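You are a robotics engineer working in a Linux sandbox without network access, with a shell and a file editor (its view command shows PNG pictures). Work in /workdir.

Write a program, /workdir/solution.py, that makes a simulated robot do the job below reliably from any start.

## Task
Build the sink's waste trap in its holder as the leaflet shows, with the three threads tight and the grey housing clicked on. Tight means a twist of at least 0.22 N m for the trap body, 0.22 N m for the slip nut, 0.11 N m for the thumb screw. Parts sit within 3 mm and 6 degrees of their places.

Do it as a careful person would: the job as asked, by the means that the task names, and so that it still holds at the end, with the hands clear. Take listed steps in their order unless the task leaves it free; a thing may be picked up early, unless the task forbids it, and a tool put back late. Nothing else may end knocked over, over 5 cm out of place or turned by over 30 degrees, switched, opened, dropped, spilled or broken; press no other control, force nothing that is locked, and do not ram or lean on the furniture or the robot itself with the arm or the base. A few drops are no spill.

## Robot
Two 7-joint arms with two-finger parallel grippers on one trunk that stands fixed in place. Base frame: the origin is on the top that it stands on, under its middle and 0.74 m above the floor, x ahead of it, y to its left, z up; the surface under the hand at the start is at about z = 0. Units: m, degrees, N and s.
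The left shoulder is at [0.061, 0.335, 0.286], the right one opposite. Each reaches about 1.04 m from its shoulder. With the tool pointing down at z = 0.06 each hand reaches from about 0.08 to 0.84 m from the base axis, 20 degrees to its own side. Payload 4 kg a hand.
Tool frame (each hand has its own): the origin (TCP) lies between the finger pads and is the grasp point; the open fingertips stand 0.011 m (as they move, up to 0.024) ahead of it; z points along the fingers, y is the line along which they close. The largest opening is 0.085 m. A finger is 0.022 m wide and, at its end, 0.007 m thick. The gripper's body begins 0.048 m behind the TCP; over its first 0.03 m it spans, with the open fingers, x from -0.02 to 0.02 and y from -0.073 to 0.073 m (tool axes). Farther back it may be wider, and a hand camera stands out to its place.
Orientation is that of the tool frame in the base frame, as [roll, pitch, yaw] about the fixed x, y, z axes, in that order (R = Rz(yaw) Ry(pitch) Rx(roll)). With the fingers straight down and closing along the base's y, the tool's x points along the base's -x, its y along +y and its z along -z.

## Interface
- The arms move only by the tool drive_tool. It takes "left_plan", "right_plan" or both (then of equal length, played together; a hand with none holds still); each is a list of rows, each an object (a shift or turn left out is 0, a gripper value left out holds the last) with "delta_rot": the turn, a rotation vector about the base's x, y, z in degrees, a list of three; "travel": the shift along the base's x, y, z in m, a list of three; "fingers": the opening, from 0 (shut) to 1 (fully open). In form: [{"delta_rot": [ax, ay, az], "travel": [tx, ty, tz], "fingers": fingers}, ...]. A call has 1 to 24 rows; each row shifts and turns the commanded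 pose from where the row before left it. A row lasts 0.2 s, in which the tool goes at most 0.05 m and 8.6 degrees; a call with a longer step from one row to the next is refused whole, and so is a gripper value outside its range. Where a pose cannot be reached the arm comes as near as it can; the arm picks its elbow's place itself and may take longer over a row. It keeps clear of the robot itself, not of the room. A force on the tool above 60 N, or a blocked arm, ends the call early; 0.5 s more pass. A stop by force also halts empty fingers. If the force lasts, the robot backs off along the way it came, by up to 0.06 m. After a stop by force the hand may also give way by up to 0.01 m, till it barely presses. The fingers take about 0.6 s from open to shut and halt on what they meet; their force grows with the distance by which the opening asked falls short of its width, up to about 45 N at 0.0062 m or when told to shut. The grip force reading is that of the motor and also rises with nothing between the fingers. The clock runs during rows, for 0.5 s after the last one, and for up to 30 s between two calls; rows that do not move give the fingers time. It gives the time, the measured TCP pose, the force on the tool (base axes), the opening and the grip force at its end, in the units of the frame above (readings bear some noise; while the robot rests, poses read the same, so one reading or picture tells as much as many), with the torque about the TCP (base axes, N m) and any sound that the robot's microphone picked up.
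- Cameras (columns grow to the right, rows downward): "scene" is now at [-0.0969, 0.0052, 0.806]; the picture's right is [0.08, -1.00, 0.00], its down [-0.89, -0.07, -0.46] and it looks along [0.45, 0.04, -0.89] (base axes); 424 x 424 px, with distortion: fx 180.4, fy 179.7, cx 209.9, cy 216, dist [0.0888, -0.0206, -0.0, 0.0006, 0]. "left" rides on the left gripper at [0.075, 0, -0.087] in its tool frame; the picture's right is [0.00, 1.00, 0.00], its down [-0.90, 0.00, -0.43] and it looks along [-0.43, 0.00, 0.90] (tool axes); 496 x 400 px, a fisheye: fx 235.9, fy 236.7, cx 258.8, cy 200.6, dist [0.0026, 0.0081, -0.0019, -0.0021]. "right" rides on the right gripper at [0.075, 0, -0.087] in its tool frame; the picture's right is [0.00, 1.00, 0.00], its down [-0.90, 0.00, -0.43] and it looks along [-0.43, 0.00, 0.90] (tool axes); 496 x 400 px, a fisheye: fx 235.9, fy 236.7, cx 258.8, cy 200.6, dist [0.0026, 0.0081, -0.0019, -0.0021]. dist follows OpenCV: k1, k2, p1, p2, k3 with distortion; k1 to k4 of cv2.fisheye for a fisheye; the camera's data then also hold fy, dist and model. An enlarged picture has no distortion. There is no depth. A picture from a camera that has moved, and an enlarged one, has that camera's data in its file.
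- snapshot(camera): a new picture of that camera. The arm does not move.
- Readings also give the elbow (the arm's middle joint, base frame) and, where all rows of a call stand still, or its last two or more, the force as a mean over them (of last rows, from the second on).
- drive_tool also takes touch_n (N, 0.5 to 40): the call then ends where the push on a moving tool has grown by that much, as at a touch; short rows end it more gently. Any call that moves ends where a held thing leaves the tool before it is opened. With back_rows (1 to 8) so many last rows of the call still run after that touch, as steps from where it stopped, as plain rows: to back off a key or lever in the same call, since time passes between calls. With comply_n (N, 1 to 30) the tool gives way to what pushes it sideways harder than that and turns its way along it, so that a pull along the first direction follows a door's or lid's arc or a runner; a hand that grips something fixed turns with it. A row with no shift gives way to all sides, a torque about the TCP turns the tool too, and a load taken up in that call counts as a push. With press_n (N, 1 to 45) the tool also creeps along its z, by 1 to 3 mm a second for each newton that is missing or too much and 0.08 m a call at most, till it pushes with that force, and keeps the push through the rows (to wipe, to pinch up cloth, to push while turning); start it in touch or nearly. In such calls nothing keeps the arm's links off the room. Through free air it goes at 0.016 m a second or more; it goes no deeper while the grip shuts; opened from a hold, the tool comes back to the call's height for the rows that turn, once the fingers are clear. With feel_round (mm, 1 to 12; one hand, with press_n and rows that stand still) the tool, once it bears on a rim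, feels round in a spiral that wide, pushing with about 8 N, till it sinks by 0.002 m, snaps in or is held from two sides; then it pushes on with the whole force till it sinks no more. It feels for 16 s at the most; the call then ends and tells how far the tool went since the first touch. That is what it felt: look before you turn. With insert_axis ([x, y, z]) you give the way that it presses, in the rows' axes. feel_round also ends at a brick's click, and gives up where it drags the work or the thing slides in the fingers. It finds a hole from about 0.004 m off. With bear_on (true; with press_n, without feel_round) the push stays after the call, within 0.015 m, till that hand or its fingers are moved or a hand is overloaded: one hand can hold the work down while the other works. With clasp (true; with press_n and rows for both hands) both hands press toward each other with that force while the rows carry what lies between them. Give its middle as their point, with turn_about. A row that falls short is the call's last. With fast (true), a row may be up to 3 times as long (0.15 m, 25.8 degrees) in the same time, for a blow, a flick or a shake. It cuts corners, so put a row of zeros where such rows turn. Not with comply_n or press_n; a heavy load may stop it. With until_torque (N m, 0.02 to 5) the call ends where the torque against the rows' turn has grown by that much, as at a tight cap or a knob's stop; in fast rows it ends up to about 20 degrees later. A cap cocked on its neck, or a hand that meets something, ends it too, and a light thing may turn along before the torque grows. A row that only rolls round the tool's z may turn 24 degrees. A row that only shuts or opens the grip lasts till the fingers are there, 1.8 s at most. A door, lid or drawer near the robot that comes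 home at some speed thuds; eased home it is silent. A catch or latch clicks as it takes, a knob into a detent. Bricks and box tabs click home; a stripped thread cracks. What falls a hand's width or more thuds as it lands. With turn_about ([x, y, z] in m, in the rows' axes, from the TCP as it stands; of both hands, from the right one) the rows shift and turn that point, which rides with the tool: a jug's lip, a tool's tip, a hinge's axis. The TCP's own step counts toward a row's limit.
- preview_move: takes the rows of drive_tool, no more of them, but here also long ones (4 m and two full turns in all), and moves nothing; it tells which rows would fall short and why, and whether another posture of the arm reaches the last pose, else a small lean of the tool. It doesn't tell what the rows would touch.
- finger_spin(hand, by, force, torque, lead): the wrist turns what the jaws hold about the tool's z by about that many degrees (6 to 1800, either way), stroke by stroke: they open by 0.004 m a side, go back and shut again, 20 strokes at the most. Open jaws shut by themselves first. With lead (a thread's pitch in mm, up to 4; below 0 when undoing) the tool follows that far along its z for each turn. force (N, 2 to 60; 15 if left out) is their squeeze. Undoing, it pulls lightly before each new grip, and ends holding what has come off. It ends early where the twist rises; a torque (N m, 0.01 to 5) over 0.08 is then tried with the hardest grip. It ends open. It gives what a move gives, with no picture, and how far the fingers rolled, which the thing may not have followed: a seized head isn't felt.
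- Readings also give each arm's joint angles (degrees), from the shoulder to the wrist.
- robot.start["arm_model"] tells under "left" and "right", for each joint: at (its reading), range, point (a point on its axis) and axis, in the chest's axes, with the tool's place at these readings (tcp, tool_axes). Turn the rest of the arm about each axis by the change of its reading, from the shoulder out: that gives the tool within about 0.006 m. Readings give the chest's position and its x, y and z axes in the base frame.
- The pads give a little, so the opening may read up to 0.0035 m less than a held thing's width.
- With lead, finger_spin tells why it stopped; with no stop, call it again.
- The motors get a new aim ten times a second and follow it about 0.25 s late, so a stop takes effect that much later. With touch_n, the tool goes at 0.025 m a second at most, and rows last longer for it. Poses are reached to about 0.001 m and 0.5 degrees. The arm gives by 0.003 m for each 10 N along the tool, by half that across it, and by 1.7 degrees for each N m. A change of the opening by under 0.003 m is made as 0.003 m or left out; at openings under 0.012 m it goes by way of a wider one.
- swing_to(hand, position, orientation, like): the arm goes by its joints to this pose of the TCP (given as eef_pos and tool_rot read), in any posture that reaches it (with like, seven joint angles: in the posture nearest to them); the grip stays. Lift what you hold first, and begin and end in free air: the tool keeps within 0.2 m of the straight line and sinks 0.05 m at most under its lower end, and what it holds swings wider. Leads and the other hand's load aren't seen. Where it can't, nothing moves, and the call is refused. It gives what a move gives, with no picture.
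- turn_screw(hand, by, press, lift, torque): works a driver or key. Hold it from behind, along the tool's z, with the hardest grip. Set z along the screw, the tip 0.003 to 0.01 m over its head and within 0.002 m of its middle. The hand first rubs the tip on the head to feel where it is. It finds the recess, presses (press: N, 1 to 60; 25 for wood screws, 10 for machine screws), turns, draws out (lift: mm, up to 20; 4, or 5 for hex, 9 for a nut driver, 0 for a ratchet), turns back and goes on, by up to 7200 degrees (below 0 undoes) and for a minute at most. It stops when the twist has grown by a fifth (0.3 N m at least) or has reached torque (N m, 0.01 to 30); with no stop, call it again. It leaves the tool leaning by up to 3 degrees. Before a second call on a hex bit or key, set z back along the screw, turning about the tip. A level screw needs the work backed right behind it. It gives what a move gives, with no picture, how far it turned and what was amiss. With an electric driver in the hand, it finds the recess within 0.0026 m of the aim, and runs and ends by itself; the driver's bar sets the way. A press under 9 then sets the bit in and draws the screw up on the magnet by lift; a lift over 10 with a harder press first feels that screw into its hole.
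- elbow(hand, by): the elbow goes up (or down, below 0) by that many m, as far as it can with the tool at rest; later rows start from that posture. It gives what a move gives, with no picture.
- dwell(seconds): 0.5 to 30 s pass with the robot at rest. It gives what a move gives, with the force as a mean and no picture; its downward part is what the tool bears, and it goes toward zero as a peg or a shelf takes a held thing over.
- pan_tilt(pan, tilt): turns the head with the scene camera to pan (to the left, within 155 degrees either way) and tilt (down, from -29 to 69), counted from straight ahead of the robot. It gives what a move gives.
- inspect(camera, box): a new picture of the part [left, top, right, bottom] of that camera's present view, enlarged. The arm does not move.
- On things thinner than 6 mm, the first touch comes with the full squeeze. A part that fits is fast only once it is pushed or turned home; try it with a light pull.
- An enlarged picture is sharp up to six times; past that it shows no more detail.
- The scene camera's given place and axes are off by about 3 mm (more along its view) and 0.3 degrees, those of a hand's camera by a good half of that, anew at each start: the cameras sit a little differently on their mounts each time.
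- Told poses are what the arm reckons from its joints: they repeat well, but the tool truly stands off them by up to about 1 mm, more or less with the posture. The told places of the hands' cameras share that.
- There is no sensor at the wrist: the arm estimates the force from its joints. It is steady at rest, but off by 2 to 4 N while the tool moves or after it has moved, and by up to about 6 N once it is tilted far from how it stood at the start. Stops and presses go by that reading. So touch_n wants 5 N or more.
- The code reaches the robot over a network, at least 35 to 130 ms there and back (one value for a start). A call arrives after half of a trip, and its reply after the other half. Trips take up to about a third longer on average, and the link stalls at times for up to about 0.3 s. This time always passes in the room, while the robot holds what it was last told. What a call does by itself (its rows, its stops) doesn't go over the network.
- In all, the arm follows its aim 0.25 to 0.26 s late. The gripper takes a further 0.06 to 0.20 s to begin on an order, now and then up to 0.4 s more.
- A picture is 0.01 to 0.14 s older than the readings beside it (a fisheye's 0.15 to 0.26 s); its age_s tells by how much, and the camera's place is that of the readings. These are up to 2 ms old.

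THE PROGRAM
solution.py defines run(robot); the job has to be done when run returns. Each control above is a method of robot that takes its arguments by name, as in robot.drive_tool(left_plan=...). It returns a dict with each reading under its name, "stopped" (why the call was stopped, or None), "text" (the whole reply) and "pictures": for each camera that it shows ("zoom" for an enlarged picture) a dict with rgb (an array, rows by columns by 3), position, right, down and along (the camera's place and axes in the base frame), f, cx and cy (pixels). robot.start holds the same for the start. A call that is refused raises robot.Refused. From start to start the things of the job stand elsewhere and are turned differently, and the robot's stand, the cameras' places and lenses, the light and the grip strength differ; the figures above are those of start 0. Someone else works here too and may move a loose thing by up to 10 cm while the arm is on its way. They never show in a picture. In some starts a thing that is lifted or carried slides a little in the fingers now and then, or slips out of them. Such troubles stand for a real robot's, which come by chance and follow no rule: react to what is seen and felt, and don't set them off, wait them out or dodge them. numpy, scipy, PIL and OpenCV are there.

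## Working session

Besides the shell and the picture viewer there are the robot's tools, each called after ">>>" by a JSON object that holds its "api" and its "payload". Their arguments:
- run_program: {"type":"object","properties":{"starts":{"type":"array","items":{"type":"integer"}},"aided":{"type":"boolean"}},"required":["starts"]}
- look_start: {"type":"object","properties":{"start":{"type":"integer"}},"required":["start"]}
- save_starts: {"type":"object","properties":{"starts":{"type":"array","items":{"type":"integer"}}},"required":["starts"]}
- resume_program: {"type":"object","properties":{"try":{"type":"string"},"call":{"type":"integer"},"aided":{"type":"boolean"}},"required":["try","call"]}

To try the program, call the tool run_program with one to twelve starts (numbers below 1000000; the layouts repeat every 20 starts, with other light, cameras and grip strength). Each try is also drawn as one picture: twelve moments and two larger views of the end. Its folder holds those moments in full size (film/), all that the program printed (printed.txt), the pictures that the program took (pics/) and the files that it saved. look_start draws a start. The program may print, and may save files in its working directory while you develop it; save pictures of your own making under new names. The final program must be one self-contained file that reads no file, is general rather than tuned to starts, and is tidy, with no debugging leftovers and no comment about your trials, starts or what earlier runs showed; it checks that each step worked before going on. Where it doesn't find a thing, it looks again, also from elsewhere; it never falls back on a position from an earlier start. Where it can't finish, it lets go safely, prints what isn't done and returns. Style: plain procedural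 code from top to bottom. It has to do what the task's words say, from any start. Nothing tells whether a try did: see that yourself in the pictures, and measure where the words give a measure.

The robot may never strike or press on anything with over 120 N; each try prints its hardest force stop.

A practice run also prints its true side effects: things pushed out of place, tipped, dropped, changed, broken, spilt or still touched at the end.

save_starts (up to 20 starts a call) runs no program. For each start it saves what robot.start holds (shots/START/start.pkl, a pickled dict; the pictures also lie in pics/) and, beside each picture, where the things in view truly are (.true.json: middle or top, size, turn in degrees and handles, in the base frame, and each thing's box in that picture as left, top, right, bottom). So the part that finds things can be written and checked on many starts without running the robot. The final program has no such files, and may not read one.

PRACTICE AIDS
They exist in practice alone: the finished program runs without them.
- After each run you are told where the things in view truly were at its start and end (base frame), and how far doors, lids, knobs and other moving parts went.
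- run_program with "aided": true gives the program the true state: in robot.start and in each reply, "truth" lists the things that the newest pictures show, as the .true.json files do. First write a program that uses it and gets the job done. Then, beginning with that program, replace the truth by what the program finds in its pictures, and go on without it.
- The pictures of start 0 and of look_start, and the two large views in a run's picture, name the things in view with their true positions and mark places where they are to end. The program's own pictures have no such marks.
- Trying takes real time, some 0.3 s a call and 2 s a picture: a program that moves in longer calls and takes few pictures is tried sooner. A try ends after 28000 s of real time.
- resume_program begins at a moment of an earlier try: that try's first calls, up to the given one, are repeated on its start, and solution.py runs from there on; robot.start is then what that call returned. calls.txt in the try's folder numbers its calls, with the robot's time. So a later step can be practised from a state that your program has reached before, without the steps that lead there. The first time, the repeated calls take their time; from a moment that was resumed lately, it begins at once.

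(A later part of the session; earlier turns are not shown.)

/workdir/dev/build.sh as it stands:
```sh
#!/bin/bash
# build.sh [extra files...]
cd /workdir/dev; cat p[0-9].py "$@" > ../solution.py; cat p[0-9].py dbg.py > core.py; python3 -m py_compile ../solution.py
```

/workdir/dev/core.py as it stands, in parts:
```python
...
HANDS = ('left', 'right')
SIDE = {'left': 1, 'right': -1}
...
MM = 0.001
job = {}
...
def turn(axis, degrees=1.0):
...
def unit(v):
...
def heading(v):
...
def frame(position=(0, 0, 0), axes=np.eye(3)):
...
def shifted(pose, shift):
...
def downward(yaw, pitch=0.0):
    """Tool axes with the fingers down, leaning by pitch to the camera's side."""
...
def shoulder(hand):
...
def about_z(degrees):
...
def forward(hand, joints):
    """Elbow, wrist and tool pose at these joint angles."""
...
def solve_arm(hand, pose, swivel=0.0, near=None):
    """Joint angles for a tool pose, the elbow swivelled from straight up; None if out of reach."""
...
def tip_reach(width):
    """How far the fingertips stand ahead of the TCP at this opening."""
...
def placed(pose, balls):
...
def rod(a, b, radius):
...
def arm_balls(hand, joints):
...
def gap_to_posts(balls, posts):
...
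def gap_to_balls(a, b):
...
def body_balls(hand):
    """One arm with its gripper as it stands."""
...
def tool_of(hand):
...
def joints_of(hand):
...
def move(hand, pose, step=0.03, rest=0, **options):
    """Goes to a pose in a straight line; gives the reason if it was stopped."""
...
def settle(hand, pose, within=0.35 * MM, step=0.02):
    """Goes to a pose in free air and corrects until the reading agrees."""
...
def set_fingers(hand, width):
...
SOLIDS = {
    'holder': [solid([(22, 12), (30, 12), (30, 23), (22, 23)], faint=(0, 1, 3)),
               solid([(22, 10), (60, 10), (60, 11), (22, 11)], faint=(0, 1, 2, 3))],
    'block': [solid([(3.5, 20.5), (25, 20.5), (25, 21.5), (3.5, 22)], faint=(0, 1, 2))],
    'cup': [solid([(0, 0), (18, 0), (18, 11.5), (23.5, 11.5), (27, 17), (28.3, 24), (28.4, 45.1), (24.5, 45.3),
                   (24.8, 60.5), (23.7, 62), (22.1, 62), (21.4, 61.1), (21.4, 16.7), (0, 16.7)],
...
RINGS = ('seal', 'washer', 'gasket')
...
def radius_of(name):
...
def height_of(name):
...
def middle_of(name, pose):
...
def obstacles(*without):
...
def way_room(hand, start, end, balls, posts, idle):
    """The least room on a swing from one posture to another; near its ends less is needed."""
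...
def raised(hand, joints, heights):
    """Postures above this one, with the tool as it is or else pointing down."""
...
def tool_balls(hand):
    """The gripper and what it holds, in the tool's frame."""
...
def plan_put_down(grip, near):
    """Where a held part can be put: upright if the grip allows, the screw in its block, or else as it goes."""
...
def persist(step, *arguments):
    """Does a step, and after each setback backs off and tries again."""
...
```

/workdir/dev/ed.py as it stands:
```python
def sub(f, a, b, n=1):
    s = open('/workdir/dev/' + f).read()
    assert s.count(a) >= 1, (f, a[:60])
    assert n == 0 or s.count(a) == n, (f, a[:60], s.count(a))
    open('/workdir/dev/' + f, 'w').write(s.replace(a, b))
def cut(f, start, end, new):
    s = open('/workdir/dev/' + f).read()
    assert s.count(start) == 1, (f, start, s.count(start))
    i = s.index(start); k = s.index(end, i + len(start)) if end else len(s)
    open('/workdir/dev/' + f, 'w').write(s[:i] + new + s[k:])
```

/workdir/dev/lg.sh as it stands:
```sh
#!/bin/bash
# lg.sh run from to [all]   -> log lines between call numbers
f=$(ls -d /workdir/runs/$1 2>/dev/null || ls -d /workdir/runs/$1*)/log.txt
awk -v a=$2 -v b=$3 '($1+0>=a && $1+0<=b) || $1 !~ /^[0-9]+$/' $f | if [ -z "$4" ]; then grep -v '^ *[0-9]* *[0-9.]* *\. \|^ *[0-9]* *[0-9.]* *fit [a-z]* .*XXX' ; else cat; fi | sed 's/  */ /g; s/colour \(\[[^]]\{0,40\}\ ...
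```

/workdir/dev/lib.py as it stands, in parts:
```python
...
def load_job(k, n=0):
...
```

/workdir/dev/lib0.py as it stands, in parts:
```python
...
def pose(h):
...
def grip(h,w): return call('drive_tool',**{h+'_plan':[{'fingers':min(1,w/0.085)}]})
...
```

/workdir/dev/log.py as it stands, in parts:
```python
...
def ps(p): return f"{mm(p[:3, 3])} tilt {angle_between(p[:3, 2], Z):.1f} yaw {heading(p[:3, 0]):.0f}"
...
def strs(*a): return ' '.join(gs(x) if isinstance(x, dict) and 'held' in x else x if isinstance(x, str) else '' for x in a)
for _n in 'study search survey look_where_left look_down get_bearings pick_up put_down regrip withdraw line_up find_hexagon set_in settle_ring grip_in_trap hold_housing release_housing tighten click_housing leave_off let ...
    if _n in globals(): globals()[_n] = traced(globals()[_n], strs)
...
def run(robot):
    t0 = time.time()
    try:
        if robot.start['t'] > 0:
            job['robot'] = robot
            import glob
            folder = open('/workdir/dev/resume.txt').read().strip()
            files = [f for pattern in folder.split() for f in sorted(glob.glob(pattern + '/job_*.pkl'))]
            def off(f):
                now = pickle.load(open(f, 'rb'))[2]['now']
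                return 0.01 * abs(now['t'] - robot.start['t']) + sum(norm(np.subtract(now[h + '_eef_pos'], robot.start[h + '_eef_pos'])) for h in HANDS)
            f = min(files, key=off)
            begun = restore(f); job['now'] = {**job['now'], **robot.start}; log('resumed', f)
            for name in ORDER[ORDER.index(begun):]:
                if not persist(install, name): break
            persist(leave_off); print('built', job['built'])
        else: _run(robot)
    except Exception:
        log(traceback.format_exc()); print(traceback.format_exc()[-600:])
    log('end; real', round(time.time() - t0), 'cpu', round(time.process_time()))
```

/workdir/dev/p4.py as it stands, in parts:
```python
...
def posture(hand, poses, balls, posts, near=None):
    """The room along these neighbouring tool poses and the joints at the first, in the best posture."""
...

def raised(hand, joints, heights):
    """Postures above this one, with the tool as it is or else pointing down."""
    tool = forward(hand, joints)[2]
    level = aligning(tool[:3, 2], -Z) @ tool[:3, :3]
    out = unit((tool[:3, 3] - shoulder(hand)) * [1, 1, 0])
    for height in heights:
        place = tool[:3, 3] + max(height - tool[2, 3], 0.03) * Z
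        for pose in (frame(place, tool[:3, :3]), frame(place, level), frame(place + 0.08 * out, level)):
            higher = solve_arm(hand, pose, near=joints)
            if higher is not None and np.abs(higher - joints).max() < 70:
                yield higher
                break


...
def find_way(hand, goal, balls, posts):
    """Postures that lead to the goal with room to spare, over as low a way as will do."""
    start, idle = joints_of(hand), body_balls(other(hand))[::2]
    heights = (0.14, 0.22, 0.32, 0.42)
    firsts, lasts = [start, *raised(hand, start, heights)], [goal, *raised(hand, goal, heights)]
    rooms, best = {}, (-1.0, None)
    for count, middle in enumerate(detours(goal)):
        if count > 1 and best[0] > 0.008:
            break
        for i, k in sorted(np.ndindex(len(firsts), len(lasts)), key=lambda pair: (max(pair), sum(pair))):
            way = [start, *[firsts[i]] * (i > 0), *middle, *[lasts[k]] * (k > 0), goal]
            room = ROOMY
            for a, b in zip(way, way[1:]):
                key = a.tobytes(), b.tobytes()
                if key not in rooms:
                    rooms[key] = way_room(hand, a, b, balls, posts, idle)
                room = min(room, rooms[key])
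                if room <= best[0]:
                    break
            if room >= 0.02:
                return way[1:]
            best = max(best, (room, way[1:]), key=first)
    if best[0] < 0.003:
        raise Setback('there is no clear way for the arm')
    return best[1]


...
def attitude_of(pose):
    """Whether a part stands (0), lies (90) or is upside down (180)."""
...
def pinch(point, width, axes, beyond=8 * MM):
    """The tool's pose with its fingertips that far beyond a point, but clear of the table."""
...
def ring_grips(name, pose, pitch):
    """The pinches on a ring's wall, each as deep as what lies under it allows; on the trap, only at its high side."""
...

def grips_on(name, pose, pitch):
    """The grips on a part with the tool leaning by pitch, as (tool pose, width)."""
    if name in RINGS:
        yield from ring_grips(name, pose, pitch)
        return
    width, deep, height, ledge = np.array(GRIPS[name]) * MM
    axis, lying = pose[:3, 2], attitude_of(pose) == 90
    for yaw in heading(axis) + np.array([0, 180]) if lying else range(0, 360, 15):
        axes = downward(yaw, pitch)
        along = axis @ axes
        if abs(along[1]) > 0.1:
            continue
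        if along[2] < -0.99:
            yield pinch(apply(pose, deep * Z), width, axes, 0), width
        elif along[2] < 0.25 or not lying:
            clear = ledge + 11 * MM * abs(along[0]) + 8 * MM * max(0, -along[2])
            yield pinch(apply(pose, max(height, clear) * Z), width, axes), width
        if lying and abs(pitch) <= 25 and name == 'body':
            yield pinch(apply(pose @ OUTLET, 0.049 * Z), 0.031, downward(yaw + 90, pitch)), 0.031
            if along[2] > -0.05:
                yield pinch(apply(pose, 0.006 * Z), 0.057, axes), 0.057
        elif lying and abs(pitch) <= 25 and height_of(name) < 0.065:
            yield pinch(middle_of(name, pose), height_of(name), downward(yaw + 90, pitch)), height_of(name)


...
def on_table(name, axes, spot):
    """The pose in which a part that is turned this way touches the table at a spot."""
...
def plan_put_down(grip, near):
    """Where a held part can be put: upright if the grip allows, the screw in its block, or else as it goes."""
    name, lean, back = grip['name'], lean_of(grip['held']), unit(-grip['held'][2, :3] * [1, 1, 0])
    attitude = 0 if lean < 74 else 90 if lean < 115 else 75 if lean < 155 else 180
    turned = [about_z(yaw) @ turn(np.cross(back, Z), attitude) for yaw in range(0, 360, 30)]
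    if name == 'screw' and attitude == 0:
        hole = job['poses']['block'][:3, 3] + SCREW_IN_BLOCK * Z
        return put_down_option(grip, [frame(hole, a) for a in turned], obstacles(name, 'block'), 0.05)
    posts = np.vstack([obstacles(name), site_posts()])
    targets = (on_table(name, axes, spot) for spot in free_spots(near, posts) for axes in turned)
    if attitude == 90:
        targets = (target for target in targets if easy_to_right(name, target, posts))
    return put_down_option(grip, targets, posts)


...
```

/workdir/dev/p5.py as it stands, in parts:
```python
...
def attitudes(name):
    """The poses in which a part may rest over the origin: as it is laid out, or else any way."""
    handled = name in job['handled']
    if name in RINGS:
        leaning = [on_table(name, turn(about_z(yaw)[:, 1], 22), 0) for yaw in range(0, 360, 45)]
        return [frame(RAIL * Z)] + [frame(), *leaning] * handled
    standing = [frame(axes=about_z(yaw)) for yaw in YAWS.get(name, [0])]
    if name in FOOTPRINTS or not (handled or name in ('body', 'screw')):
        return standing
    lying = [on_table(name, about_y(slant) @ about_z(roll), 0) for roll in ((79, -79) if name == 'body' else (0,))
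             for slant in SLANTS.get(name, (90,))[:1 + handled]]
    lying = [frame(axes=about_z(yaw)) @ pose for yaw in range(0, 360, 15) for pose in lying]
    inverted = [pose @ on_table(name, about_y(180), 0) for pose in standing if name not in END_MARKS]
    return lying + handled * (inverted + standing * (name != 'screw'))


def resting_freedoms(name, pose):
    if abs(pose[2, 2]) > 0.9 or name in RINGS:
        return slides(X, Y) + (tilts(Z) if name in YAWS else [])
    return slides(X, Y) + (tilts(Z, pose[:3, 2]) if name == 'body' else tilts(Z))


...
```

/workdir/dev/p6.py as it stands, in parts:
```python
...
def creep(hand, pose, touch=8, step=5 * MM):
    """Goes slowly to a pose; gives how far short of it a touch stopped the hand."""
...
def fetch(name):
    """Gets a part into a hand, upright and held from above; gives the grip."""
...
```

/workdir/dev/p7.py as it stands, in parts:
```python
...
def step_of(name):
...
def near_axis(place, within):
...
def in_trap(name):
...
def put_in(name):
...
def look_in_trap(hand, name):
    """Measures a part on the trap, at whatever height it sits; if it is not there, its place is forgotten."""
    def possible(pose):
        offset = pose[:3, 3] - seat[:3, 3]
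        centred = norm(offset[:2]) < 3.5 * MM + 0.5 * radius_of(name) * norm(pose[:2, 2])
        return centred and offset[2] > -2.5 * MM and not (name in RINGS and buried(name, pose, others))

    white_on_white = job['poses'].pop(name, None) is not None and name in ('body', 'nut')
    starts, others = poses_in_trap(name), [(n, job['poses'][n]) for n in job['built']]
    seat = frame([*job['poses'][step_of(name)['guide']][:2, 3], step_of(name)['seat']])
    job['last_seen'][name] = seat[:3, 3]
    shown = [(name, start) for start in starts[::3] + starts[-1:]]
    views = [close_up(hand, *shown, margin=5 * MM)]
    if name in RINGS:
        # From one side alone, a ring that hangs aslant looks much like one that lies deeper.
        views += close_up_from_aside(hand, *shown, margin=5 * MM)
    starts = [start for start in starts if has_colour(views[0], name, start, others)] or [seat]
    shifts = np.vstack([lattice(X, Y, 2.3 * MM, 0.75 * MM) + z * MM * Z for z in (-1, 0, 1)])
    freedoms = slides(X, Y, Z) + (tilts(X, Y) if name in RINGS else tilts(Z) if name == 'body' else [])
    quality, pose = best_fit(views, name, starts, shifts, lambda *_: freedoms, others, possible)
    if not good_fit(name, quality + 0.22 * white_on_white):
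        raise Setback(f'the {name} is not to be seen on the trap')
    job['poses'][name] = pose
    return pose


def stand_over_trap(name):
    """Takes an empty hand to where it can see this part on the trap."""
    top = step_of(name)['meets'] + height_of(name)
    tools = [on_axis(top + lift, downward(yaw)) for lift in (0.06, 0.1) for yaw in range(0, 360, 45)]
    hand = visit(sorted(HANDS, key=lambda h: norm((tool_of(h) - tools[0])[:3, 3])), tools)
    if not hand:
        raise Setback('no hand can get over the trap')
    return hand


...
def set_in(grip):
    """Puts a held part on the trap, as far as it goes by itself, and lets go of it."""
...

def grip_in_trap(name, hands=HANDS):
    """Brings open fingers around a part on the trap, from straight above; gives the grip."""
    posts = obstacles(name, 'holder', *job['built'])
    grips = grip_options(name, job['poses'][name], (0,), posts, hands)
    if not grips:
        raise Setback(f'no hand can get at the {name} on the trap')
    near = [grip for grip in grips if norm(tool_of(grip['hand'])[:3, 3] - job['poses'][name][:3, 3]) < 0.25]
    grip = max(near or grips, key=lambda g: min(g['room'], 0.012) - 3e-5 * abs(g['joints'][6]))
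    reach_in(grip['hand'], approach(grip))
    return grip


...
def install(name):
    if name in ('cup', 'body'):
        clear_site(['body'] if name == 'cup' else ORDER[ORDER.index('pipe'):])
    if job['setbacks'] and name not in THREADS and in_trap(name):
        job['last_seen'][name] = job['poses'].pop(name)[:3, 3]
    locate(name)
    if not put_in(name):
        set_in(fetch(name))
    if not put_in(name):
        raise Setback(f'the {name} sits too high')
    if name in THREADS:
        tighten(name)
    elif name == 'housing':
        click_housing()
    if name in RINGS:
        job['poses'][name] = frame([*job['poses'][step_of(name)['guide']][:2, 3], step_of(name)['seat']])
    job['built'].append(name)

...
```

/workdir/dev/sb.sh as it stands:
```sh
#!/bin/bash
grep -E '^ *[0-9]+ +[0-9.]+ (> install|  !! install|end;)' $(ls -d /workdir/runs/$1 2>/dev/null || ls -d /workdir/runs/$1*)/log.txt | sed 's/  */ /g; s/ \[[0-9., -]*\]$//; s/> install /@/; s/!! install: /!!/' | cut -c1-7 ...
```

```bash
cd /workdir/dev; W=200 ./lg.sh 050_start18 200 226 all | head -40;  W=200 ./lg.sh 052_start19 195 300 | head -50
```

```text
 200 412.1 . snapsh - {'camera': 'left'}
 201 412.1 . inspec - {'camera': 'left', 'box': [149, 0, 369, 220]}
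 201 412.1 found seal [235.6 196.5 0.0] tilt 0.0 yaw 0
 201 412.1 missing []
 201 412.1 > study seal
 202 415.9 . swing_ l -> [311.0 196.7 153.3] F[-1.3 0. 1.3] w74.5 j7 151
 203 417.0 . drive_ l 3r -> [311.0 196.7 153.2] F[-1.4 0. 1.3] w74.5 j7 151
 204 417.0 . inspec - {'camera': 'left', 'box': [201, 39, 316, 153]}
 205 418.4 . swing_ l -> [230.0 196.5 152.7] F[0. 0.1 0.9] w74.5 j7 141
 206 419.5 . drive_ l 3r -> [230.5 196.4 152.7] F[0.2 0.3 0.5] w74.5 j7 141
 207 419.5 . inspec - {'camera': 'left', 'box': [206, 118, 311, 223]}
 207 419.5 fit2 seal q=0.84 [235.8 196.6 6.2] tilt 12.7 yaw 2 | TRUE [236.0 197.0 8.0] tilt 14 yaw -86.0 z [-2.0 19.0] err [-0.4 0.0 0.1]
 207 419.5 > regrip seal
 207 419.5 > pick_up seal right lean 37 w 3.7 room 2.8
 208 424.2 . drive_ r 1r f=14.7 -> [157.7 -693.8 309.2] F[0.8 0.9 1. ] w14.8 j7 1 cpu 3.7
 209 428.6 . swing_ l -> [354.2 429.9 223.4] F[-0.6 -0.7 0.4] w74.5 j7 71
 210 432.8 . swing_ l -> [157.1 693.8 309.6] F[0.6 0.9 0.2] w74.5 j7 1
 211 441.3 . swing_ r -> [401.2 -560.1 453.8] F[1.1 1.5 0. ] w14.8 j7 -80 cpu 3.7
 212 446.0 . swing_ r -> [459.6 -277.2 638.3] F[2.7 1.7 1.8] w14.8 j7 -159
 213 448.1 . swing_ r -> [425.4 28.1 441.1] F[3. 0.7 0.3] w14.8 j7 -142
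 214 450.3 . swing_ r -> [183.9 183.2 219.7] F[ 2.7 0.3 -0.2] w14.8 j7 -125
 215 452.4 . swing_ r -> [184.8 182.7 100.9] F[ 3.2 0.8 -0.6] w14.8 j7 -145
 216 453.6 . drive_ r 3r -> [184.6 182.9 101.1] F[ 3.2 0.9 -0.6] w14.8 j7 -145
 216 453.6 > look_at right seal
 217 453.6 . inspec - {'camera': 'right', 'box': [185, 175, 278, 269]}
 217 453.6 fit1 seal q=0.84 [235.1 196.7 6.2] tilt 12.7 yaw 2 | TRUE [236.0 197.0 8.0] tilt 14 yaw -86.0 z [-2.0 19.0] err [-1.1 0.1 0.1]
 217 453.6 < look_at [235.1 196.7 6.2] tilt 12.7 yaw 2
 218 457.3 . drive_ r 14r {'touch_n': 10} -> [209.9 175.9 36.9] F[1.9 0.1 0.2] w14.8 j7 -149
 219 458.7 . drive_ r 4r -> [209.4 176.4 36.3] F[ 1.6 1.1 -0.7] w14.8 j7 -150
 220 459.8 . drive_ r 3r {'touch_n': 7} -> [211.7 175.4 32.9] F[ 2. 0.7 -0.3] w14.8 j7 -150
 221 460.8 . drive_ r 1r f=0.0 -> [210.5 175.6 32.7] F[ 2.1 0.6 -1.1] w2.7 j7 -150
 222 461.7 . drive_ r 2r -> [211.7 175.3 49.0] F[ 0.5 1.3 -1. ] w2.7 j7 -149
 223 463.5 . drive_ r 6r -> [193.1 180.4 89.3] F[ 3. 0.9 -0.1] w2.7 j7 -146
 223 463.5 > put_down right
 223 463.5 !! put_down: there is no clear way for the arm 
 223 463.5 !! regrip: there is no clear way for the arm 
 223 463.5 !! install: there is no clear way for the arm 
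 223 463.5 > withdraw 
 224 464.9 . drive_ r 1r -> [193.2 180.3 89.2] F[ 3.1 0.8 -0.2] w2.7 j7 -146
 225 467.0 . drive_ r 8r -> [171.2 186.2 145.1] F[ 2. 1.8 -0.8] w2.7 j7 -142
 195 424.1 resumed /workdir/runs/047_start19/job_0195_seal.pkl
 195 424.1 > install seal
 195 424.1 > look_where_left seal
 195 424.1 > stand_over_trap seal
 197 430.7 > look_in_trap left seal
 201 435.4 fit2 seal q=0.00 [349.1 -150.7 55.1] tilt 0.2 yaw -0 | TRUE [321.0 -78.0 29.0] tilt 88 yaw 47.0 z [-10.0 68.0] err [28.0 -72.7 28.1]
 201 435.4 !! look_in_trap: the seal is not to be seen on the trap
 201 435.4 > study seal 
 212 460.3 fit2 seal q=0.00 [349.0 -151.2 55.3] tilt 2.3 yaw -0 | TRUE [321.0 -78.0 29.0] tilt 88 yaw 47.0 z [-10.0 68.0] err [28.1 -73.2 28.2]
 212 460.3 fit2 seal q=0.00 [347.5 -151.4 46.1] tilt 13.9 yaw 0 | TRUE [321.0 -78.0 29.0] tilt 88 yaw 47.0 z [-10.0 68.0] err [26.2 -73.1 18.9]
 212 460.3 fit2 seal q=0.00 [349.0 -151.3 55.0] tilt 0.9 yaw 11 | TRUE [321.0 -78.0 29.0] tilt 88 yaw 47.0 z [-10.0 68.0] err [28.0 -73.3 28.0]
 212 460.3 fit2 seal q=0.00 [349.0 -151.2 55.2] tilt 2.3 yaw 12 | TRUE [321.0 -78.0 29.0] tilt 88 yaw 47.0 z [-10.0 68.0] err [28.1 -73.2 28.2]
 212 460.3 > search seal
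 212 460.3 > look_down 
 216 472.0 missing ['seal']
 216 472.0 > survey 
 228 485.1 missing ['seal']
 228 485.1 > study seal
 235 505.9 fit2 seal q=0.00 [385.4 -11.4 6.2] tilt 6.1 yaw 1 | TRUE [321.0 -78.0 29.0] tilt 88 yaw 47.0 z [-10.0 68.0] err [64.3 66.8 -20.9]
 235 505.9 fit2 seal q=0.00 [384.4 -10.8 11.6] tilt 4.7 yaw 8 | TRUE [321.0 -78.0 29.0] tilt 88 yaw 47.0 z [-10.0 68.0] err [63.5 67.2 -15.4]
 235 505.9 fit2 seal q=0.00 [384.9 -10.6 8.0] tilt 3.8 yaw 4 | TRUE [321.0 -78.0 29.0] tilt 88 yaw 47.0 z [-10.0 68.0] err [63.8 67.5 -19.0]
 235 505.9 fit2 seal q=0.00 [384.6 -10.6 12.9] tilt 4.3 yaw -7 | TRUE [321.0 -78.0 29.0] tilt 88 yaw 47.0 z [-10.0 68.0] err [63.7 67.3 -14.1]
 235 505.9 > look_down 
 241 530.3 missing ['seal']
 241 530.3 > look_down 
 246 546.3 missing ['seal']
 246 546.3 > study seal
 252 556.0 fit2 seal q=0.00 [158.8 98.3 -10.0] tilt 23.1 yaw -3 | TRUE [321.0 -78.0 29.0] tilt 88 yaw 47.0 z [-10.0 68.0] err [-161.5 176.6 -37.2]
 252 556.0 fit2 seal q=0.00 [159.1 98.6 -9.4] tilt 17.7 yaw 6 | TRUE [321.0 -78.0 29.0] tilt 88 yaw 47.0 z [-10.0 68.0] err [-161.6 177.0 -36.5]
 252 556.0 fit2 seal q=0.00 [159.4 98.3 -8.0] tilt 18.8 yaw 2 | TRUE [321.0 -78.0 29.0] tilt 88 yaw 47.0 z [-10.0 68.0] err [-161.1 176.7 -35.2]
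 252 556.0 fit2 seal q=0.00 [159.4 98.3 -8.2] tilt 18.8 yaw 6 | TRUE [321.0 -78.0 29.0] tilt 88 yaw 47.0 z [-10.0 68.0] err [-161.1 176.7 -35.3]
 252 556.0 > study seal
 258 567.9 fit2 seal q=0.00 [310.8 90.4 10.4] tilt 22.0 yaw 2 | TRUE [321.0 -78.0 29.0] tilt 88 yaw 47.0 z [-10.0 68.0] err [-9.7 167.9 -16.8]
 258 567.9 fit2 seal q=0.00 [309.8 96.1 11.2] tilt 42.3 yaw 14 | TRUE [321.0 -78.0 29.0] tilt 88 yaw 47.0 z [-10.0 68.0] err [-10.7 172.9 -16.4]
 258 567.9 fit2 seal q=0.00 [307.4 94.8 13.8] tilt 39.9 yaw 2 | TRUE [321.0 -78.0 29.0] tilt 88 yaw 47.0 z [-10.0 68.0] err [-12.7 171.9 -13.7]
 258 567.9 fit2 seal q=0.00 [308.8 93.2 21.4] tilt 8.5 yaw -10 | TRUE [321.0 -78.0 29.0] tilt 88 yaw 47.0 z [-10.0 68.0] err [-12.4 171.3 -5.7]
 258 567.9 > look_down 
 262 578.4 missing ['seal']
 262 578.4 > look_down 
 269 600.0 missing ['seal']
 269 600.0 > look_down 
 273 606.3 missing ['seal']
 273 606.3 > look_down 
 279 626.5 missing ['seal']
 279 626.5 > look_down 
 286 645.8 missing ['seal']
 286 645.8 > look_down 
 292 665.6 missing ['seal']
 292 665.6 > look_down 
 297 684.7 missing ['seal']
```

```bash
cd /workdir/dev; ./sb.sh 047_start2; ./sb.sh 053_start2; grep -h "fit. \(washer\|nut\)" ../runs/047_start2/log.txt | sed 's/  */ /g' | cut -c1-150
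```

```text
57@cup;74 !!injected drop;76@cup;124@seal;141 !!injected drop;143@seal;180@tube;197 !!injected drop;199@tube;250 !!the arm was stopped: stopped (right hand): the held thing;252@tube;292 !!the tube is not where it was seen;294@tube;351@body;369 !!injected drop;371@body;393 !!injected drop;395@body;428 !!the body is not where it was seen;430@body;518@pipe;551@washer;566 !!injected drop;568@washer;591 !!the arm was stopped: stopped (right hand): the held thin;593@washer;631@nut;651 !!injected drop;653@nut;711@housing;726 !!injected drop;728@housing;738 !!no hand can get at the housing;740@housing;823 !!the housing is nowhere to be seen;823@housing;830 !!no hand can get at the housing;832@housing;969 !!the housing is nowhere to be seen;969@housing;976 !!no hand can get at the housing;978@housing;1051 !!the housing is nowhere to be seen;1051@housing;1079 !!the housing is not where it was seen;1083 end; real 1284 cpu 368;
711@housing;715 !!the housing is not where it was seen;717@housing;881 !!the housing is nowhere to be seen;881@housing;954 !!the housing is not where it was seen;956@housing;1000 !!the arm was stopped: stopped (right hand): the held thin;1002@housing;1061 !!the housing is not where it was seen;1063@housing;1122 !!injected drop;1124@housing;1268@gasket;1284 !!injected drop;1286@gasket;1321@strainer;1336 !!injected drop;1338@strainer;1375@screw;1416 !!injected drop;1418@screw;1522 end; real 1506 cpu 313;
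```

```bash
cd /workdir/dev; W=200 ./lg.sh 051_start4 217 226 all | grep -v inspec; echo; W=200 ./lg.sh 051_start4 241 268 all | grep -v inspec; R=../runs/051_start4; python3 mont.py /tmp/m.png 4 330 $R/v0221_held_seal.jpg $R/v0229_seal.jpg $R/v0237_seal.jpg $R/v0241_seal.jpg $R/v0252_held_seal.jpg $R/v0255_held_seal.jpg $R/v0259_held_seal.jpg $R/v0271_seal.jpg
```

```text
 217 448.6 held seal q=0.81 [301.1 -101.2 87.5] tilt 27.9 yaw 6 moved [3.3 -2.1 -12.1] | TRUE [302.0 -101.0 89.0] tilt 28 yaw -92.0 z [70.0 108.0] err [-1.7 0.1 0.2]
 218 451.1 . drive_ r 4r {'touch_n': 8} -> [330.8 -109.1 119.6] F[-3.2 0.2 -1.2] w5.5 j7 62
 219 452.4 . drive_ r 4r {'touch_n': 8} -> [329.9 -109.3 103.7] F[-2.8 -0.5 1.1] w5.5 j7 63
 220 453.6 . drive_ r 3r -> [330.2 -109.4 104.2] F[-3.1 -0.5 1. ] w5.5 j7 63
 221 453.6 held seal q=0.83 [297.0 -99.7 85.9] tilt 0.2 yaw 3 moved [-0.0 -0.0 -0.1] | TRUE [298.0 -100.0 87.0] tilt 0 yaw -89.0 z [85.0 89.0] err [-1.0 0.3 0.8]
 222 456.2 . drive_ r 5r -> [329.7 -109.5 96.5] F[-1.9 -1.4 -0.5] w5.5 j7 64
 223 457.5 . drive_ r 4r {'touch_n': 6} -> [329.5 -109.7 100.1] F[-1.5 -1. -2. ] w5.5 j7 64
 223 457.5 > let_go right 
 224 458.4 . drive_ r 1r f=14.7 -> [329.6 -109.7 100.1] F[-1.4 -0.8 -1.9] w14.7 j7 64
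 225 460.6 . drive_ r 8r -> [340.6 -114.2 148.4] F[-2.8 -1.7 -2.8] w14.7 j7 62
 225 460.6 > look_in_trap right seal

 241 491.0 fit1 seal q=0.77 [297.0 -100.3 67.6] tilt 14.4 yaw -3 | TRUE [298.0 -101.0 69.0] tilt 15 yaw -85.0 z [59.0 79.0] err [-1.5 0.6 0.5]
 241 491.0 < look_at [297.0 -100.3 67.6] tilt 14.4 yaw -3
 242 494.9 . drive_ r 15r {'touch_n': 10} -> [321.9 -107.2 100.8] F[-1.7 -1.4 1. ] w14.7 j7 35
 243 496.2 . drive_ r 4r -> [321.8 -107.3 100.7] F[-1.9 -0.7 1.5] w14.7 j7 34
 244 497.6 . drive_ r 4r -> [321.8 -108.5 100.9] F[-2.3 -0.6 0.8] w14.7 j7 34
 245 498.9 . drive_ r 4r -> [322.0 -108.2 100.9] F[-1.9 -0.8 0.8] w14.7 j7 35
 246 500.0 . drive_ r 3r {'touch_n': 7} -> [322.5 -107.7 96.9] F[-2.3 -0.5 2. ] w14.7 j7 35
 247 501.0 . drive_ r 1r f=0.0 -> [322.3 -107.9 97.5] F[-2.7 -1.5 3.5] w5.5 j7 35
 248 501.9 . drive_ r 2r -> [322.7 -107.4 108.6] F[-2.8 -1.7 -0.9] w4.0 j7 35
 249 503.9 . drive_ r 7r -> [321.6 -108.0 157.6] F[-1.9 -1.1 -2.2] w3.5 j7 34
 249 503.9 > set_in seal right lean 0 w 3.7 room 25.0
 249 503.9 > line_up seal right lean 0 w 3.7 room 25.0
 250 505.1 . swing_ r -> [323.2 -106.0 123.4] F[-2.1 -0.7 -0.8] w3.5 j7 34
 251 506.2 . drive_ r 3r -> [323.2 -105.5 123.6] F[-1.8 -0.9 -1.1] w3.5 j7 34
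 252 506.2 !! line_up: the seal cannot be made out in the fingers
 252 506.2 !! set_in: the seal cannot be made out in the fingers
 252 506.2 !! install: the seal cannot be made out in the fingers
 252 506.2 > withdraw 
 252 506.2 > install seal
 252 506.2 > set_in seal right lean 0 w 3.7 room 25.0
 252 506.2 > line_up seal right lean 0 w 3.7 room 25.0
 253 508.1 . swing_ r -> [323.3 -105.5 123.6] F[-1.8 -1. -0.9] w3.5 j7 34
 254 509.2 . drive_ r 3r -> [323.3 -105.5 123.8] F[-1.9 -1.1 -0.4] w3.5 j7 34
 255 509.2 held seal q=0.67 [301.2 -90.4 92.9] tilt 21.7 yaw -4 moved [3.3 8.6 -6.7] | TRUE [302.0 -91.0 95.0] tilt 22 yaw -99.0 z [78.0 111.0] err [-1.4 0.2 -0.3]
 256 511.7 . drive_ r 4r {'touch_n': 8} -> [328.1 -109.2 123.9] F[-2.4 -1.1 0.8] w3.5 j7 39
 257 512.8 . drive_ r 3r {'touch_n': 8} -> [328.5 -110.3 109.5] F[-2. -0.8 1.6] w3.5 j7 39
 258 513.9 . drive_ r 3r -> [328.5 -110.3 109.9] F[-2. -0.8 1.7] w3.5 j7 39
 259 513.9 held seal q=0.75 [297.6 -100.2 85.9] tilt 0.1 yaw -2 moved [0.4 0.3 0.4] | TRUE [298.0 -101.0 87.0] tilt 0 yaw -101.0 z [85.0 90.0] err [-0.4 0.8 0.8]
 260 516.6 . drive_ r 5r -> [328.4 -109.3 102.3] F[-1.2 -0.5 0.1] w3.5 j7 40
 261 518.0 . drive_ r 4r -> [328.4 -109.2 102.2] F[-1.2 -1. 0. ] w3.5 j7 39
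 262 519.3 . drive_ r 4r -> [327.4 -110.1 101.8] F[-0.7 -1.3 0.4] w3.5 j7 39
 263 520.7 . drive_ r 4r -> [327.4 -110.1 101.9] F[-1.1 -1.3 0.4] w3.5 j7 39
 264 522.0 . drive_ r 4r -> [328.6 -109.0 102.1] F[-1.8 -1.1 0.2] w3.5 j7 39
 265 522.9 . drive_ r 2r {'touch_n': 6} -> [328.3 -109.5 101.0] F[-2.1 -0.9 0.3] w3.5 j7 40
 265 522.9 > let_go right 
 266 523.9 . drive_ r 1r f=14.7 -> [328.4 -109.5 101.0] F[-2. -0.9 0.8] w14.7 j7 40
 267 526.0 . drive_ r 8r -> [336.1 -105.1 149.9] F[-1.6 -0.1 -0.9] w14.7 j7 39
 267 526.0 > look_in_trap right seal
```

View /tmp/m.png

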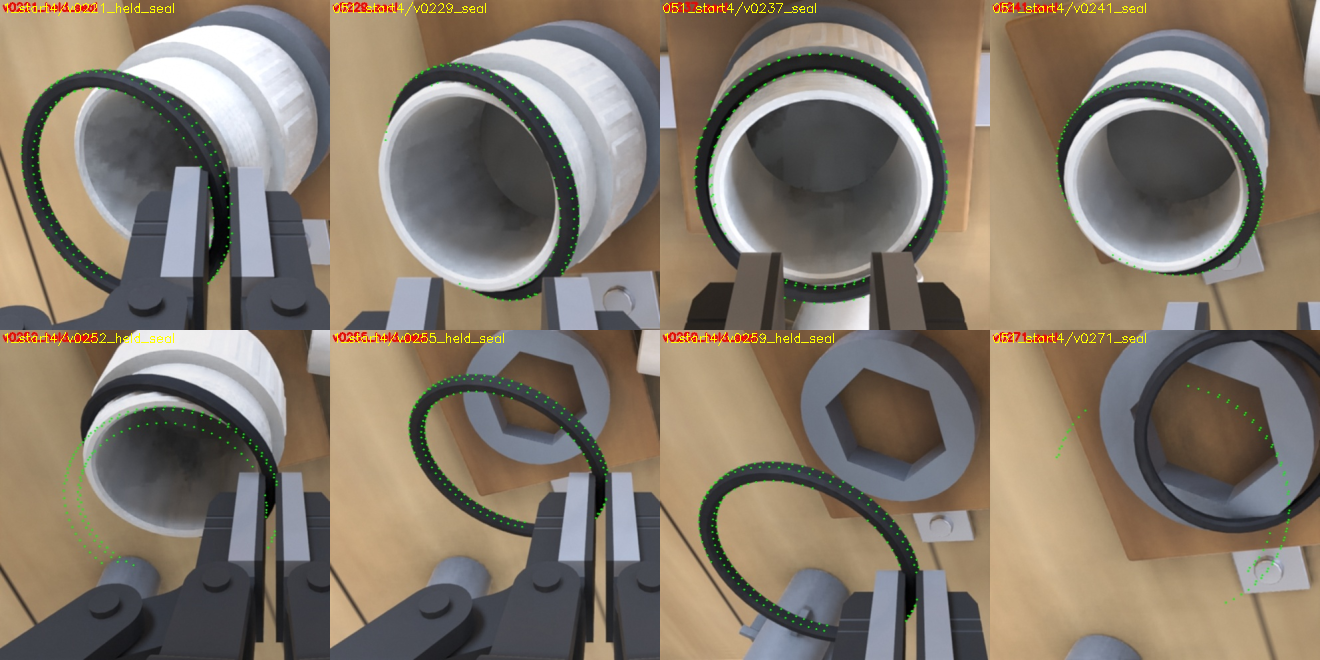

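```bash
cd /workdir/dev; ls ../runs/050_start18/job*; cat > /tmp/w.py <<'EOF'
exec(open('/workdir/dev/lib.py').read())
load_job('050', 225)
hand='right'; grip=job['load'][hand]
print(joints_of(hand), tool_of(hand)[:3,3])
balls, posts = tool_balls(hand), obstacles()
idle = body_balls('left')[::2]
def parts(j):
    arm = arm_balls(hand, j); elbow,_,tool = forward(hand,j); ends = placed(tool, balls); own = SIDE[hand]*posts[:,1]==0.33
    bulky=np.vstack([arm, ends[balls[:,2]<-0.06]])
    return np.round(1000*np.array([gap_to_posts(ends, posts), gap_to_posts(arm, posts[~own])-0.005, gap_to_posts(arm[len(arm)//2:], posts[own])-0.005, gap_to_balls(bulky, idle)-0.02, (bulky[:,2]-bulky[:,3]).min(), gap_to_balls(ends, rod(shoulder(hand), elbow, 0.06))-0.005]),1)
print(parts(joints_of(hand)))
for j in raised(hand, joints_of(hand), (0.14,0.22,0.32,0.42)): print(j, parts(j), way_room(hand, joints_of(hand), j, balls, posts, idle))
room, target, joints = plan_put_down(grip, tool_of(hand)[:3, 3] * [1, 1, 0]); print(room, ps(target), joints)
EOF
OMP_NUM_THREADS=1 python3 /tmp/w.py
```

```text
../runs/050_start18/job_0193_seal.pkl
../runs/050_start18/job_0225_seal.pkl
[  86.    54.9  -27.6   73.8   57.7   91.8 -141.7] [0.1712 0.1862 0.1451]
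[ 20.6   7.6  35.   19.1 162.6 204.3]
[  99.7878   49.7668   -0.       72.5978   40.1572   82.9531 -129.3246] [ 20.6 -18.   35.   12.  192.6 235. ] 0.001242080429143171
[  99.7878   46.2984    0.       69.6947   39.827    87.8366 -125.2178] [ 20.7  -9.3  35.    4.6 242.1 223.6] 0.0024791708193610306
[  99.7878   41.4699    0.       59.9669   40.3898   98.9947 -115.8381] [ 49.1  -7.2  35.   10.1 318.3 198.2] -0.0001897008275320881
[ 77.8954  33.2833   0.      39.6723  -0.     107.0444 -93.0331] [112.6 152.3  35.   71.3 329.2 198.1] -0.014704037795791502
0.025 [430.0 450.0 0.0] tilt 0.0 yaw 60 [ 69.5405  64.9215   0.      61.3963  57.4144  20.6094 -73.8647]
```

```bash
cd /workdir/dev; cat > /tmp/e.py <<'EOF'
import sys; sys.path.insert(0, '/workdir/dev')
from ed import *
sub('p4.py', 'def raised(hand, joints, heights):', 'def raised(hand, joints, balls, posts):')
sub('p4.py', '    for height in heights:\n        place = tool', '    for height in (0.14, 0.22, 0.32, 0.42):\n        place = tool')
sub('p4.py', '''            higher = solve_arm(hand, pose, near=joints)
            if higher is not None and np.abs''', '''            room, higher = posture(hand, [pose], balls, posts, joints)
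            if room > 0 and np.abs''')
sub('p4.py', '''    heights = (0.14, 0.22, 0.32, 0.42)
    firsts, lasts = [start, *raised(hand, start, heights)], [goal, *raised(hand, goal, heights)]
''', '''    firsts, lasts = [[end, *raised(hand, end, balls, posts)] for end in (start, goal)]
''')
# rings on edge
sub('p4.py', '''    if name in RINGS:
        yield from ring_grips(name, pose, pitch)
        return
''', '''    if name in RINGS:
        yield from (edge_grips if attitude_of(pose) == 90 else ring_grips)(name, pose, pitch)
        return
''')
sub('p4.py', 'def grips_on(name, pose, pitch):', '''def edge_grips(name, pose, pitch):
    """The pinches from above on a ring that stands on its edge."""
    axis = pose[:3, 2]
    top = middle_of(name, pose) + (radius_of(name) - 2 * MM) * unit(Z - axis[2] * axis)
    for side in (90, -90):
        yield pinch(top, height_of(name), downward(heading(axis) + side, pitch), 6 * MM), height_of(name)


def grips_on(name, pose, pitch):''')
sub('p4.py', '''    attitude = 0 if lean < 74 else 90 if lean < 115 else 75 if lean < 155 else 180
''', '''    attitude = 0 if lean < 74 else 90 if lean < 115 else 75 if lean < 155 else 180
    if name in RINGS and lean > 45:
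        # A ring that is held by its faces is set down aslant, so that it tips over.
        attitude = 50
''')
sub('p6.py', '''    if name in RINGS:
        # The pinch levels''', '''    if name in RINGS and attitude_of(pose) == 0:
        # The pinch levels''')
sub('p5.py', '''        leaning = [on_table(name, turn(about_z(yaw)[:, 1], 22), 0) for yaw in range(0, 360, 45)]
''', '''        leaning = [on_table(name, turn(about_z(yaw)[:, 1], tilt), 0)
                   for tilt, yaws in ((22, range(0, 360, 45)), (55, range(0, 360, 30)), (88, range(0, 180, 15))) for yaw in yaws]
''')
sub('p5.py', "    if abs(pose[2, 2]) > 0.9 or name in RINGS:\n", "    if abs(pose[2, 2]) > (0.7 if name in RINGS else 0.9):\n")
# press
sub('p7.py', 'def grip_in_trap(name, hands=HANDS):', '''def caught_on_rim(name):
    return name in RINGS and in_trap(name) and not put_in(name) and near_axis(job['poses'][name][:3, 3], 4 * MM)


def press_down(name):
    """Pushes the side by which a ring has caught down past the rim, with the shut fingers."""
    def fingers_at(radius, height):
        return frame(centre + (bore + radius) * out + (step['meets'] + height + tip_reach(0)) * Z, tool_of(hand)[:3, :3])

    step, bore = step_of(name), SOLIDS[name][0]['corners'][:, 0].min()
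    centre = job['poses'][step['guide']][:3, 3] * [1, 1, 0]
    out = unit(job['poses'][name][:3, 2] * [-1, -1, 0])
    hand = stand_over_trap(name, heading(out) + np.array([90, -90, 70, -70, 110, -110]))
    set_fingers(hand, 0)
    settle(hand, fingers_at(2 * MM, 0.012), 0.7 * MM, 0.012)
    if not creep(hand, fingers_at(2 * MM, 0.5 * MM), touch=8, step=2 * MM):
        creep(hand, fingers_at(8 * MM, 0.5 * MM), touch=6, step=2 * MM)
        creep(hand, fingers_at(8 * MM, -5 * MM), touch=6, step=2 * MM)
    move(hand, shifted(tool_of(hand), 0.06 * Z), 0.012)
    set_fingers(hand, 0.07)
    look_in_trap(hand, name)


def free_caught_ring(name):
    for _ in range(2):
        if caught_on_rim(name):
            press_down(name)


def grip_in_trap(name, hands=HANDS):''')
sub('p7.py', '''def stand_over_trap(name):''', '''def stand_over_trap(name, yaws=range(0, 360, 45)):''')
sub('p7.py', "for lift in (0.06, 0.1) for yaw in range(0, 360, 45)]", "for lift in (0.06, 0.1) for yaw in yaws]")
sub('p7.py', '''    if not put_in(name):
        set_in(fetch(name))
''', '''    free_caught_ring(name)
    if not put_in(name):
        set_in(fetch(name))
        free_caught_ring(name)
''')
sub('log.py', "settle_ring", "press_down")
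EOF
python3 /tmp/e.py; sed -i 's/for j in raised(hand, joints_of(hand), (0.14,0.22,0.32,0.42))/for j in raised(hand, joints_of(hand), balls, posts)/' /tmp/w.py; echo 'print(find_way(hand, joints, balls, posts))' >> /tmp/w.py; OMP_NUM_THREADS=1 python3 /tmp/w.py; cd ../runs; grep -H "sits too high" 04[1-9]*/log.txt 05*/log.txt | grep install | sed 's/  */ /g' | cut -c1-90; head -3 051_start4/calls.txt; tail -2 051_start4/calls.txt
```

```text
[  86.    54.9  -27.6   73.8   57.7   91.8 -141.7] [0.1712 0.1862 0.1451]
[ 20.6   7.6  35.   19.1 162.6 204.3]
[  84.3739   53.1691  -31.3301   72.5978   58.8839   95.7517 -140.193 ] [ 20.6   7.6  35.   12.  192.6 193. ] 0.023423580030936718
[  84.1593   49.6971  -32.4271   69.6947   58.1929  100.0977 -135.8471] [ 20.7  11.4  35.    4.6 242.1 181.8] 0.01781487921979417
[  84.9219   44.5478  -33.5875   59.9669   58.6588  109.8047 -125.3262] [ 49.1  47.7  35.   10.1 313.7 159.3] -0.0023551892237611734
[ 77.8954  33.2833   0.      39.6723  -0.     107.0444 -93.0331] [112.6 152.3  35.   71.3 329.2 198.1] -0.014704037795791502
0.020813483992666637 [168.9 -71.1 21.2] tilt 50.0 yaw 68 [ 60.1058  22.1979  -0.     130.9439  -2.5183  31.7051 -13.2657]
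[array([  84.1593,   49.6971,  -32.4271,   69.6947,   58.1929,  100.0977, -135.8471]), array([ 60.1058,   5.5436,  -0.    , 118.5346,  -1.5166,  60.7524, -14.6675]), array([ 60.1058,  22.1979,  -0.    , 130.9439,  -2.5183,  31.7051, -13.2657])]
041_start3/log.txt: 316 673.6 !! install: the washer sits too high [0.03, 0.07, 0.06, 0.04
041_start6/log.txt: 445 974.2 !! install: the gasket sits too high [0.55, 0.56, 0.51, 0.45
041_start7/log.txt: 266 586.2 !! install: the washer sits too high [0.0, 0.0, 0.0, 0.0, 0.
041_start8/log.txt: 128 230.1 !! install: the seal sits too high [0.36, 0.41, 0.42, 0.45, 
043_start3/log.txt: 315 704.3 !! install: the washer sits too high [0.02, 0.04, 0.04, 0.03
046_start13/log.txt: 297 665.4 !! install: the washer sits too high [0.0, 0.0, 0.04, 0.04,
046_start16/log.txt: 333 736.2 !! install: the washer sits too high [0.16, 0.14, 0.14, 0.1
051_start4/log.txt: 229 464.6 !! install: the seal sits too high [0.04, 0.06, 0.04, 0.09, 
1 1.2 s drive_tool
2 5.5 s swing_to
3 9.8 s swing_to
961 2452.3 s swing_to
962 2455.9 s swing_to
```

```bash
cd /workdir/dev; python3 - <<'EOF'
import sys; sys.path.insert(0, '/workdir/dev')
from ed import *
sub('p4.py', "if name in RINGS and lean > 45:", "if name in RINGS and abs(grip['held'][1, 2]) > 0.6:")
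EOF
./build.sh log.py; ls ../runs/051_start4/job* ../runs/046_start13/job*washer* ../runs/046_start16/job*washer* ../runs/043_start3/job*washer* ../runs/041_start7/job*washer* ../runs/041_start8/job*seal* | sed 's#.*/runs/##' | tr '\n' ' '; echo '/workdir/runs/051* /workdir/runs/046* /workdir/runs/043* /workdir/runs/041* /workdir/runs/047*' > resume.txt; echo 1 > inject.txt; python3 - <<'EOF'
import sys; sys.path.insert(0, '/workdir/dev')
from ed import *
sub('log.py', "                if not persist(install, name): break\n            persist(leave_off)", "                if not persist(install, name) or name in open('/workdir/dev/until.txt').read().split(): break\n            persist(leave_off)")
EOF
echo seal washer > until.txt; ./build.sh log.py
```

```text
041_start7/job_0242_washer.pkl 041_start7/job_0268_washer.pkl 041_start7/job_0294_washer.pkl 041_start7/job_0328_washer.pkl 041_start7/job_0364_washer.pkl 041_start7/job_0397_washer.pkl 041_start7/job_0414_washer.pkl 041_start7/job_0417_washer.pkl 041_start8/job_0094_seal.pkl 041_start8/job_0130_seal.pkl 041_start8/job_0139_seal.pkl 043_start3/job_0284_washer.pkl 043_start3/job_0317_washer.pkl 043_start3/job_0334_washer.pkl 046_start13/job_0267_washer.pkl 046_start13/job_0299_washer.pkl 046_start16/job_0285_washer.pkl 046_start16/job_0315_washer.pkl 046_start16/job_0318_washer.pkl 046_start16/job_0321_washer.pkl 046_start16/job_0335_washer.pkl 051_start4/job_0191_seal.pkl 051_start4/job_0231_seal.pkl 051_start4/job_0252_seal.pkl 051_start4/job_0273_seal.pkl 051_start4/job_0420_seal.pkl 051_start4/job_0563_seal.pkl 051_start4/job_0704_seal.pkl 051_start4/job_0818_seal.pkl 
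```

>>> {"api": "resume_program", "payload": {"try": "051_start4", "call": 231, "aided": true}}

```text
start 4: the program ran to its end; ended at 507 s after 15 calls; force stops 0; side effects: none; picture: runs/054_start4/film.png
truly, at the start (base frame, m): trap cup middle [0.075, -0.167, 0.031], turned 141.0 degrees; cup seal middle [0.24, 0.031, 0.011], turned -89.0 degrees; dip tube middle [0.22, -0.198, 0.03], turned 54.0 degrees; inlet pipe middle [0.254, 0.102, 0.048], turned 1.0 degrees; pipe washer middle [0.325, 0.033, 0.012], turned -89.0 degrees; waste gasket middle [0.41, 0.034, 0.011], turned -89.0 degrees; waste strainer middle [0.007, 0.117, 0.006], turned -80.0 degrees; trap body middle [0.39, -0.095, 0.026], turned 158.0 degrees; slip nut middle [0.156, -0.035, 0.012], turned -4.0 degrees; waste housing middle [0.398, 0.258, 0.023], turned -28.0 degrees; thumb screw middle [0.37, 0.156, 0.01], turned 129.0 degrees; trap leaflet middle [0.573, -0.015, 0.133], turned -89.0 degrees; seal rest middle [0.325, 0.033, 0.005], turned -89.0 degrees; soap grate middle [0.328, -0.405, 0.007], turned -86.0 degrees; short flask middle [0.388, -0.485, 0.04], turned -90.0 degrees; screw block middle [0.238, 0.215, 0.011], turned -90.0 degrees
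truly, at the end (base frame, m): trap cup middle [0.298, -0.1, 0.043], turned 150.0 degrees; cup seal middle [0.299, -0.1, 0.059], turned -85.0 degrees; dip tube middle [0.22, -0.198, 0.03], turned 54.0 degrees; inlet pipe middle [0.254, 0.102, 0.048], turned 1.0 degrees; pipe washer middle [0.323, 0.033, 0.012], turned -89.0 degrees; waste gasket middle [0.408, 0.034, 0.011], turned -89.0 degrees; waste strainer middle [0.007, 0.117, 0.006], turned -80.0 degrees; trap body middle [0.39, -0.095, 0.026], turned 158.0 degrees; slip nut middle [0.154, -0.02, 0.012], turned -5.0 degrees; waste housing middle [0.398, 0.258, 0.023], turned -28.0 degrees; thumb screw middle [0.37, 0.156, 0.01], turned 129.0 degrees; bamboo tray middle [0.258, 0.7, 0.018], turned -90.0 degrees; stone stand middle [0.273, -0.682, 0.011], turned -90.0 degrees; black collar middle [0.208, -0.485, 0.013], turned -90.0 degrees; bristle head middle [0.393, -0.785, 0.023], turned -90.0 degrees; neck seal middle [0.293, -0.495, 0.005], turned -90.0 degrees
built ['cup', 'seal']
```

>>> {"api": "resume_program", "payload": {"try": "046_start13", "call": 299, "aided": true}}

```text
start 13: the program ran to its end; ended at 698 s after 15 calls; force stops 0; side effects: none; picture: runs/055_start13/film.png
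truly, at the start (base frame, m): trap cup middle [0.255, -0.2, 0.031], turned -12.0 degrees; cup seal middle [0.273, 0.098, 0.011], turned -83.0 degrees; dip tube middle [0.342, -0.261, 0.03], turned 4.0 degrees; inlet pipe middle [0.466, 0.256, 0.048], turned 33.0 degrees; pipe washer middle [0.358, 0.108, 0.012], turned -83.0 degrees; waste gasket middle [0.442, 0.118, 0.011], turned -83.0 degrees; waste strainer middle [0.185, 0.021, 0.006], turned 0.0 degrees; trap body middle [0.482, -0.011, 0.025], turned -84.0 degrees; slip nut middle [0.177, 0.323, 0.012], turned 40.0 degrees; waste housing middle [0.383, 0.271, 0.023], turned -66.0 degrees; thumb screw middle [0.275, 0.009, 0.01], turned -38.0 degrees; trap leaflet middle [0.622, 0.01, 0.133], turned -90.0 degrees; soap grate middle [0.378, -0.355, 0.007], turned -86.0 degrees; seal rest middle [0.358, 0.108, 0.005], turned -83.0 degrees; black pump head middle [0.264, -0.36, 0.009], turned -90.0 degrees; short flask middle [0.438, -0.435, 0.04], turned -90.0 degrees
truly, at the end (base frame, m): trap cup middle [0.348, -0.05, 0.043], turned -32.0 degrees; cup seal middle [0.348, -0.05, 0.059], turned -83.0 degrees; dip tube middle [0.348, -0.05, 0.067], turned 7.0 degrees; inlet pipe middle [0.348, -0.051, 0.145], turned 33.0 degrees; pipe washer middle [0.348, -0.051, 0.146], turned -75.0 degrees; waste gasket middle [0.445, 0.117, 0.011], turned -83.0 degrees; waste strainer middle [0.185, 0.021, 0.006], turned 0.0 degrees; trap body middle [0.348, -0.067, 0.102], turned -91.0 degrees; slip nut middle [0.177, 0.323, 0.012], turned 40.0 degrees; waste housing middle [0.383, 0.271, 0.023], turned -66.0 degrees; thumb screw middle [0.275, 0.009, 0.01], turned -38.0 degrees; bamboo tray middle [0.308, 0.75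, 0.018], turned -90.0 degrees; stone stand middle [0.323, -0.632, 0.011], turned -90.0 degrees; black collar middle [0.258, -0.435, 0.013], turned -90.0 degrees; tall flask middle [0.438, -0.835, 0.055], turned -90.0 degrees; bristle head middle [0.443, -0.735, 0.023], turned -90.0 degrees
built ['cup', 'seal', 'tube', 'body', 'pipe', 'washer']
```

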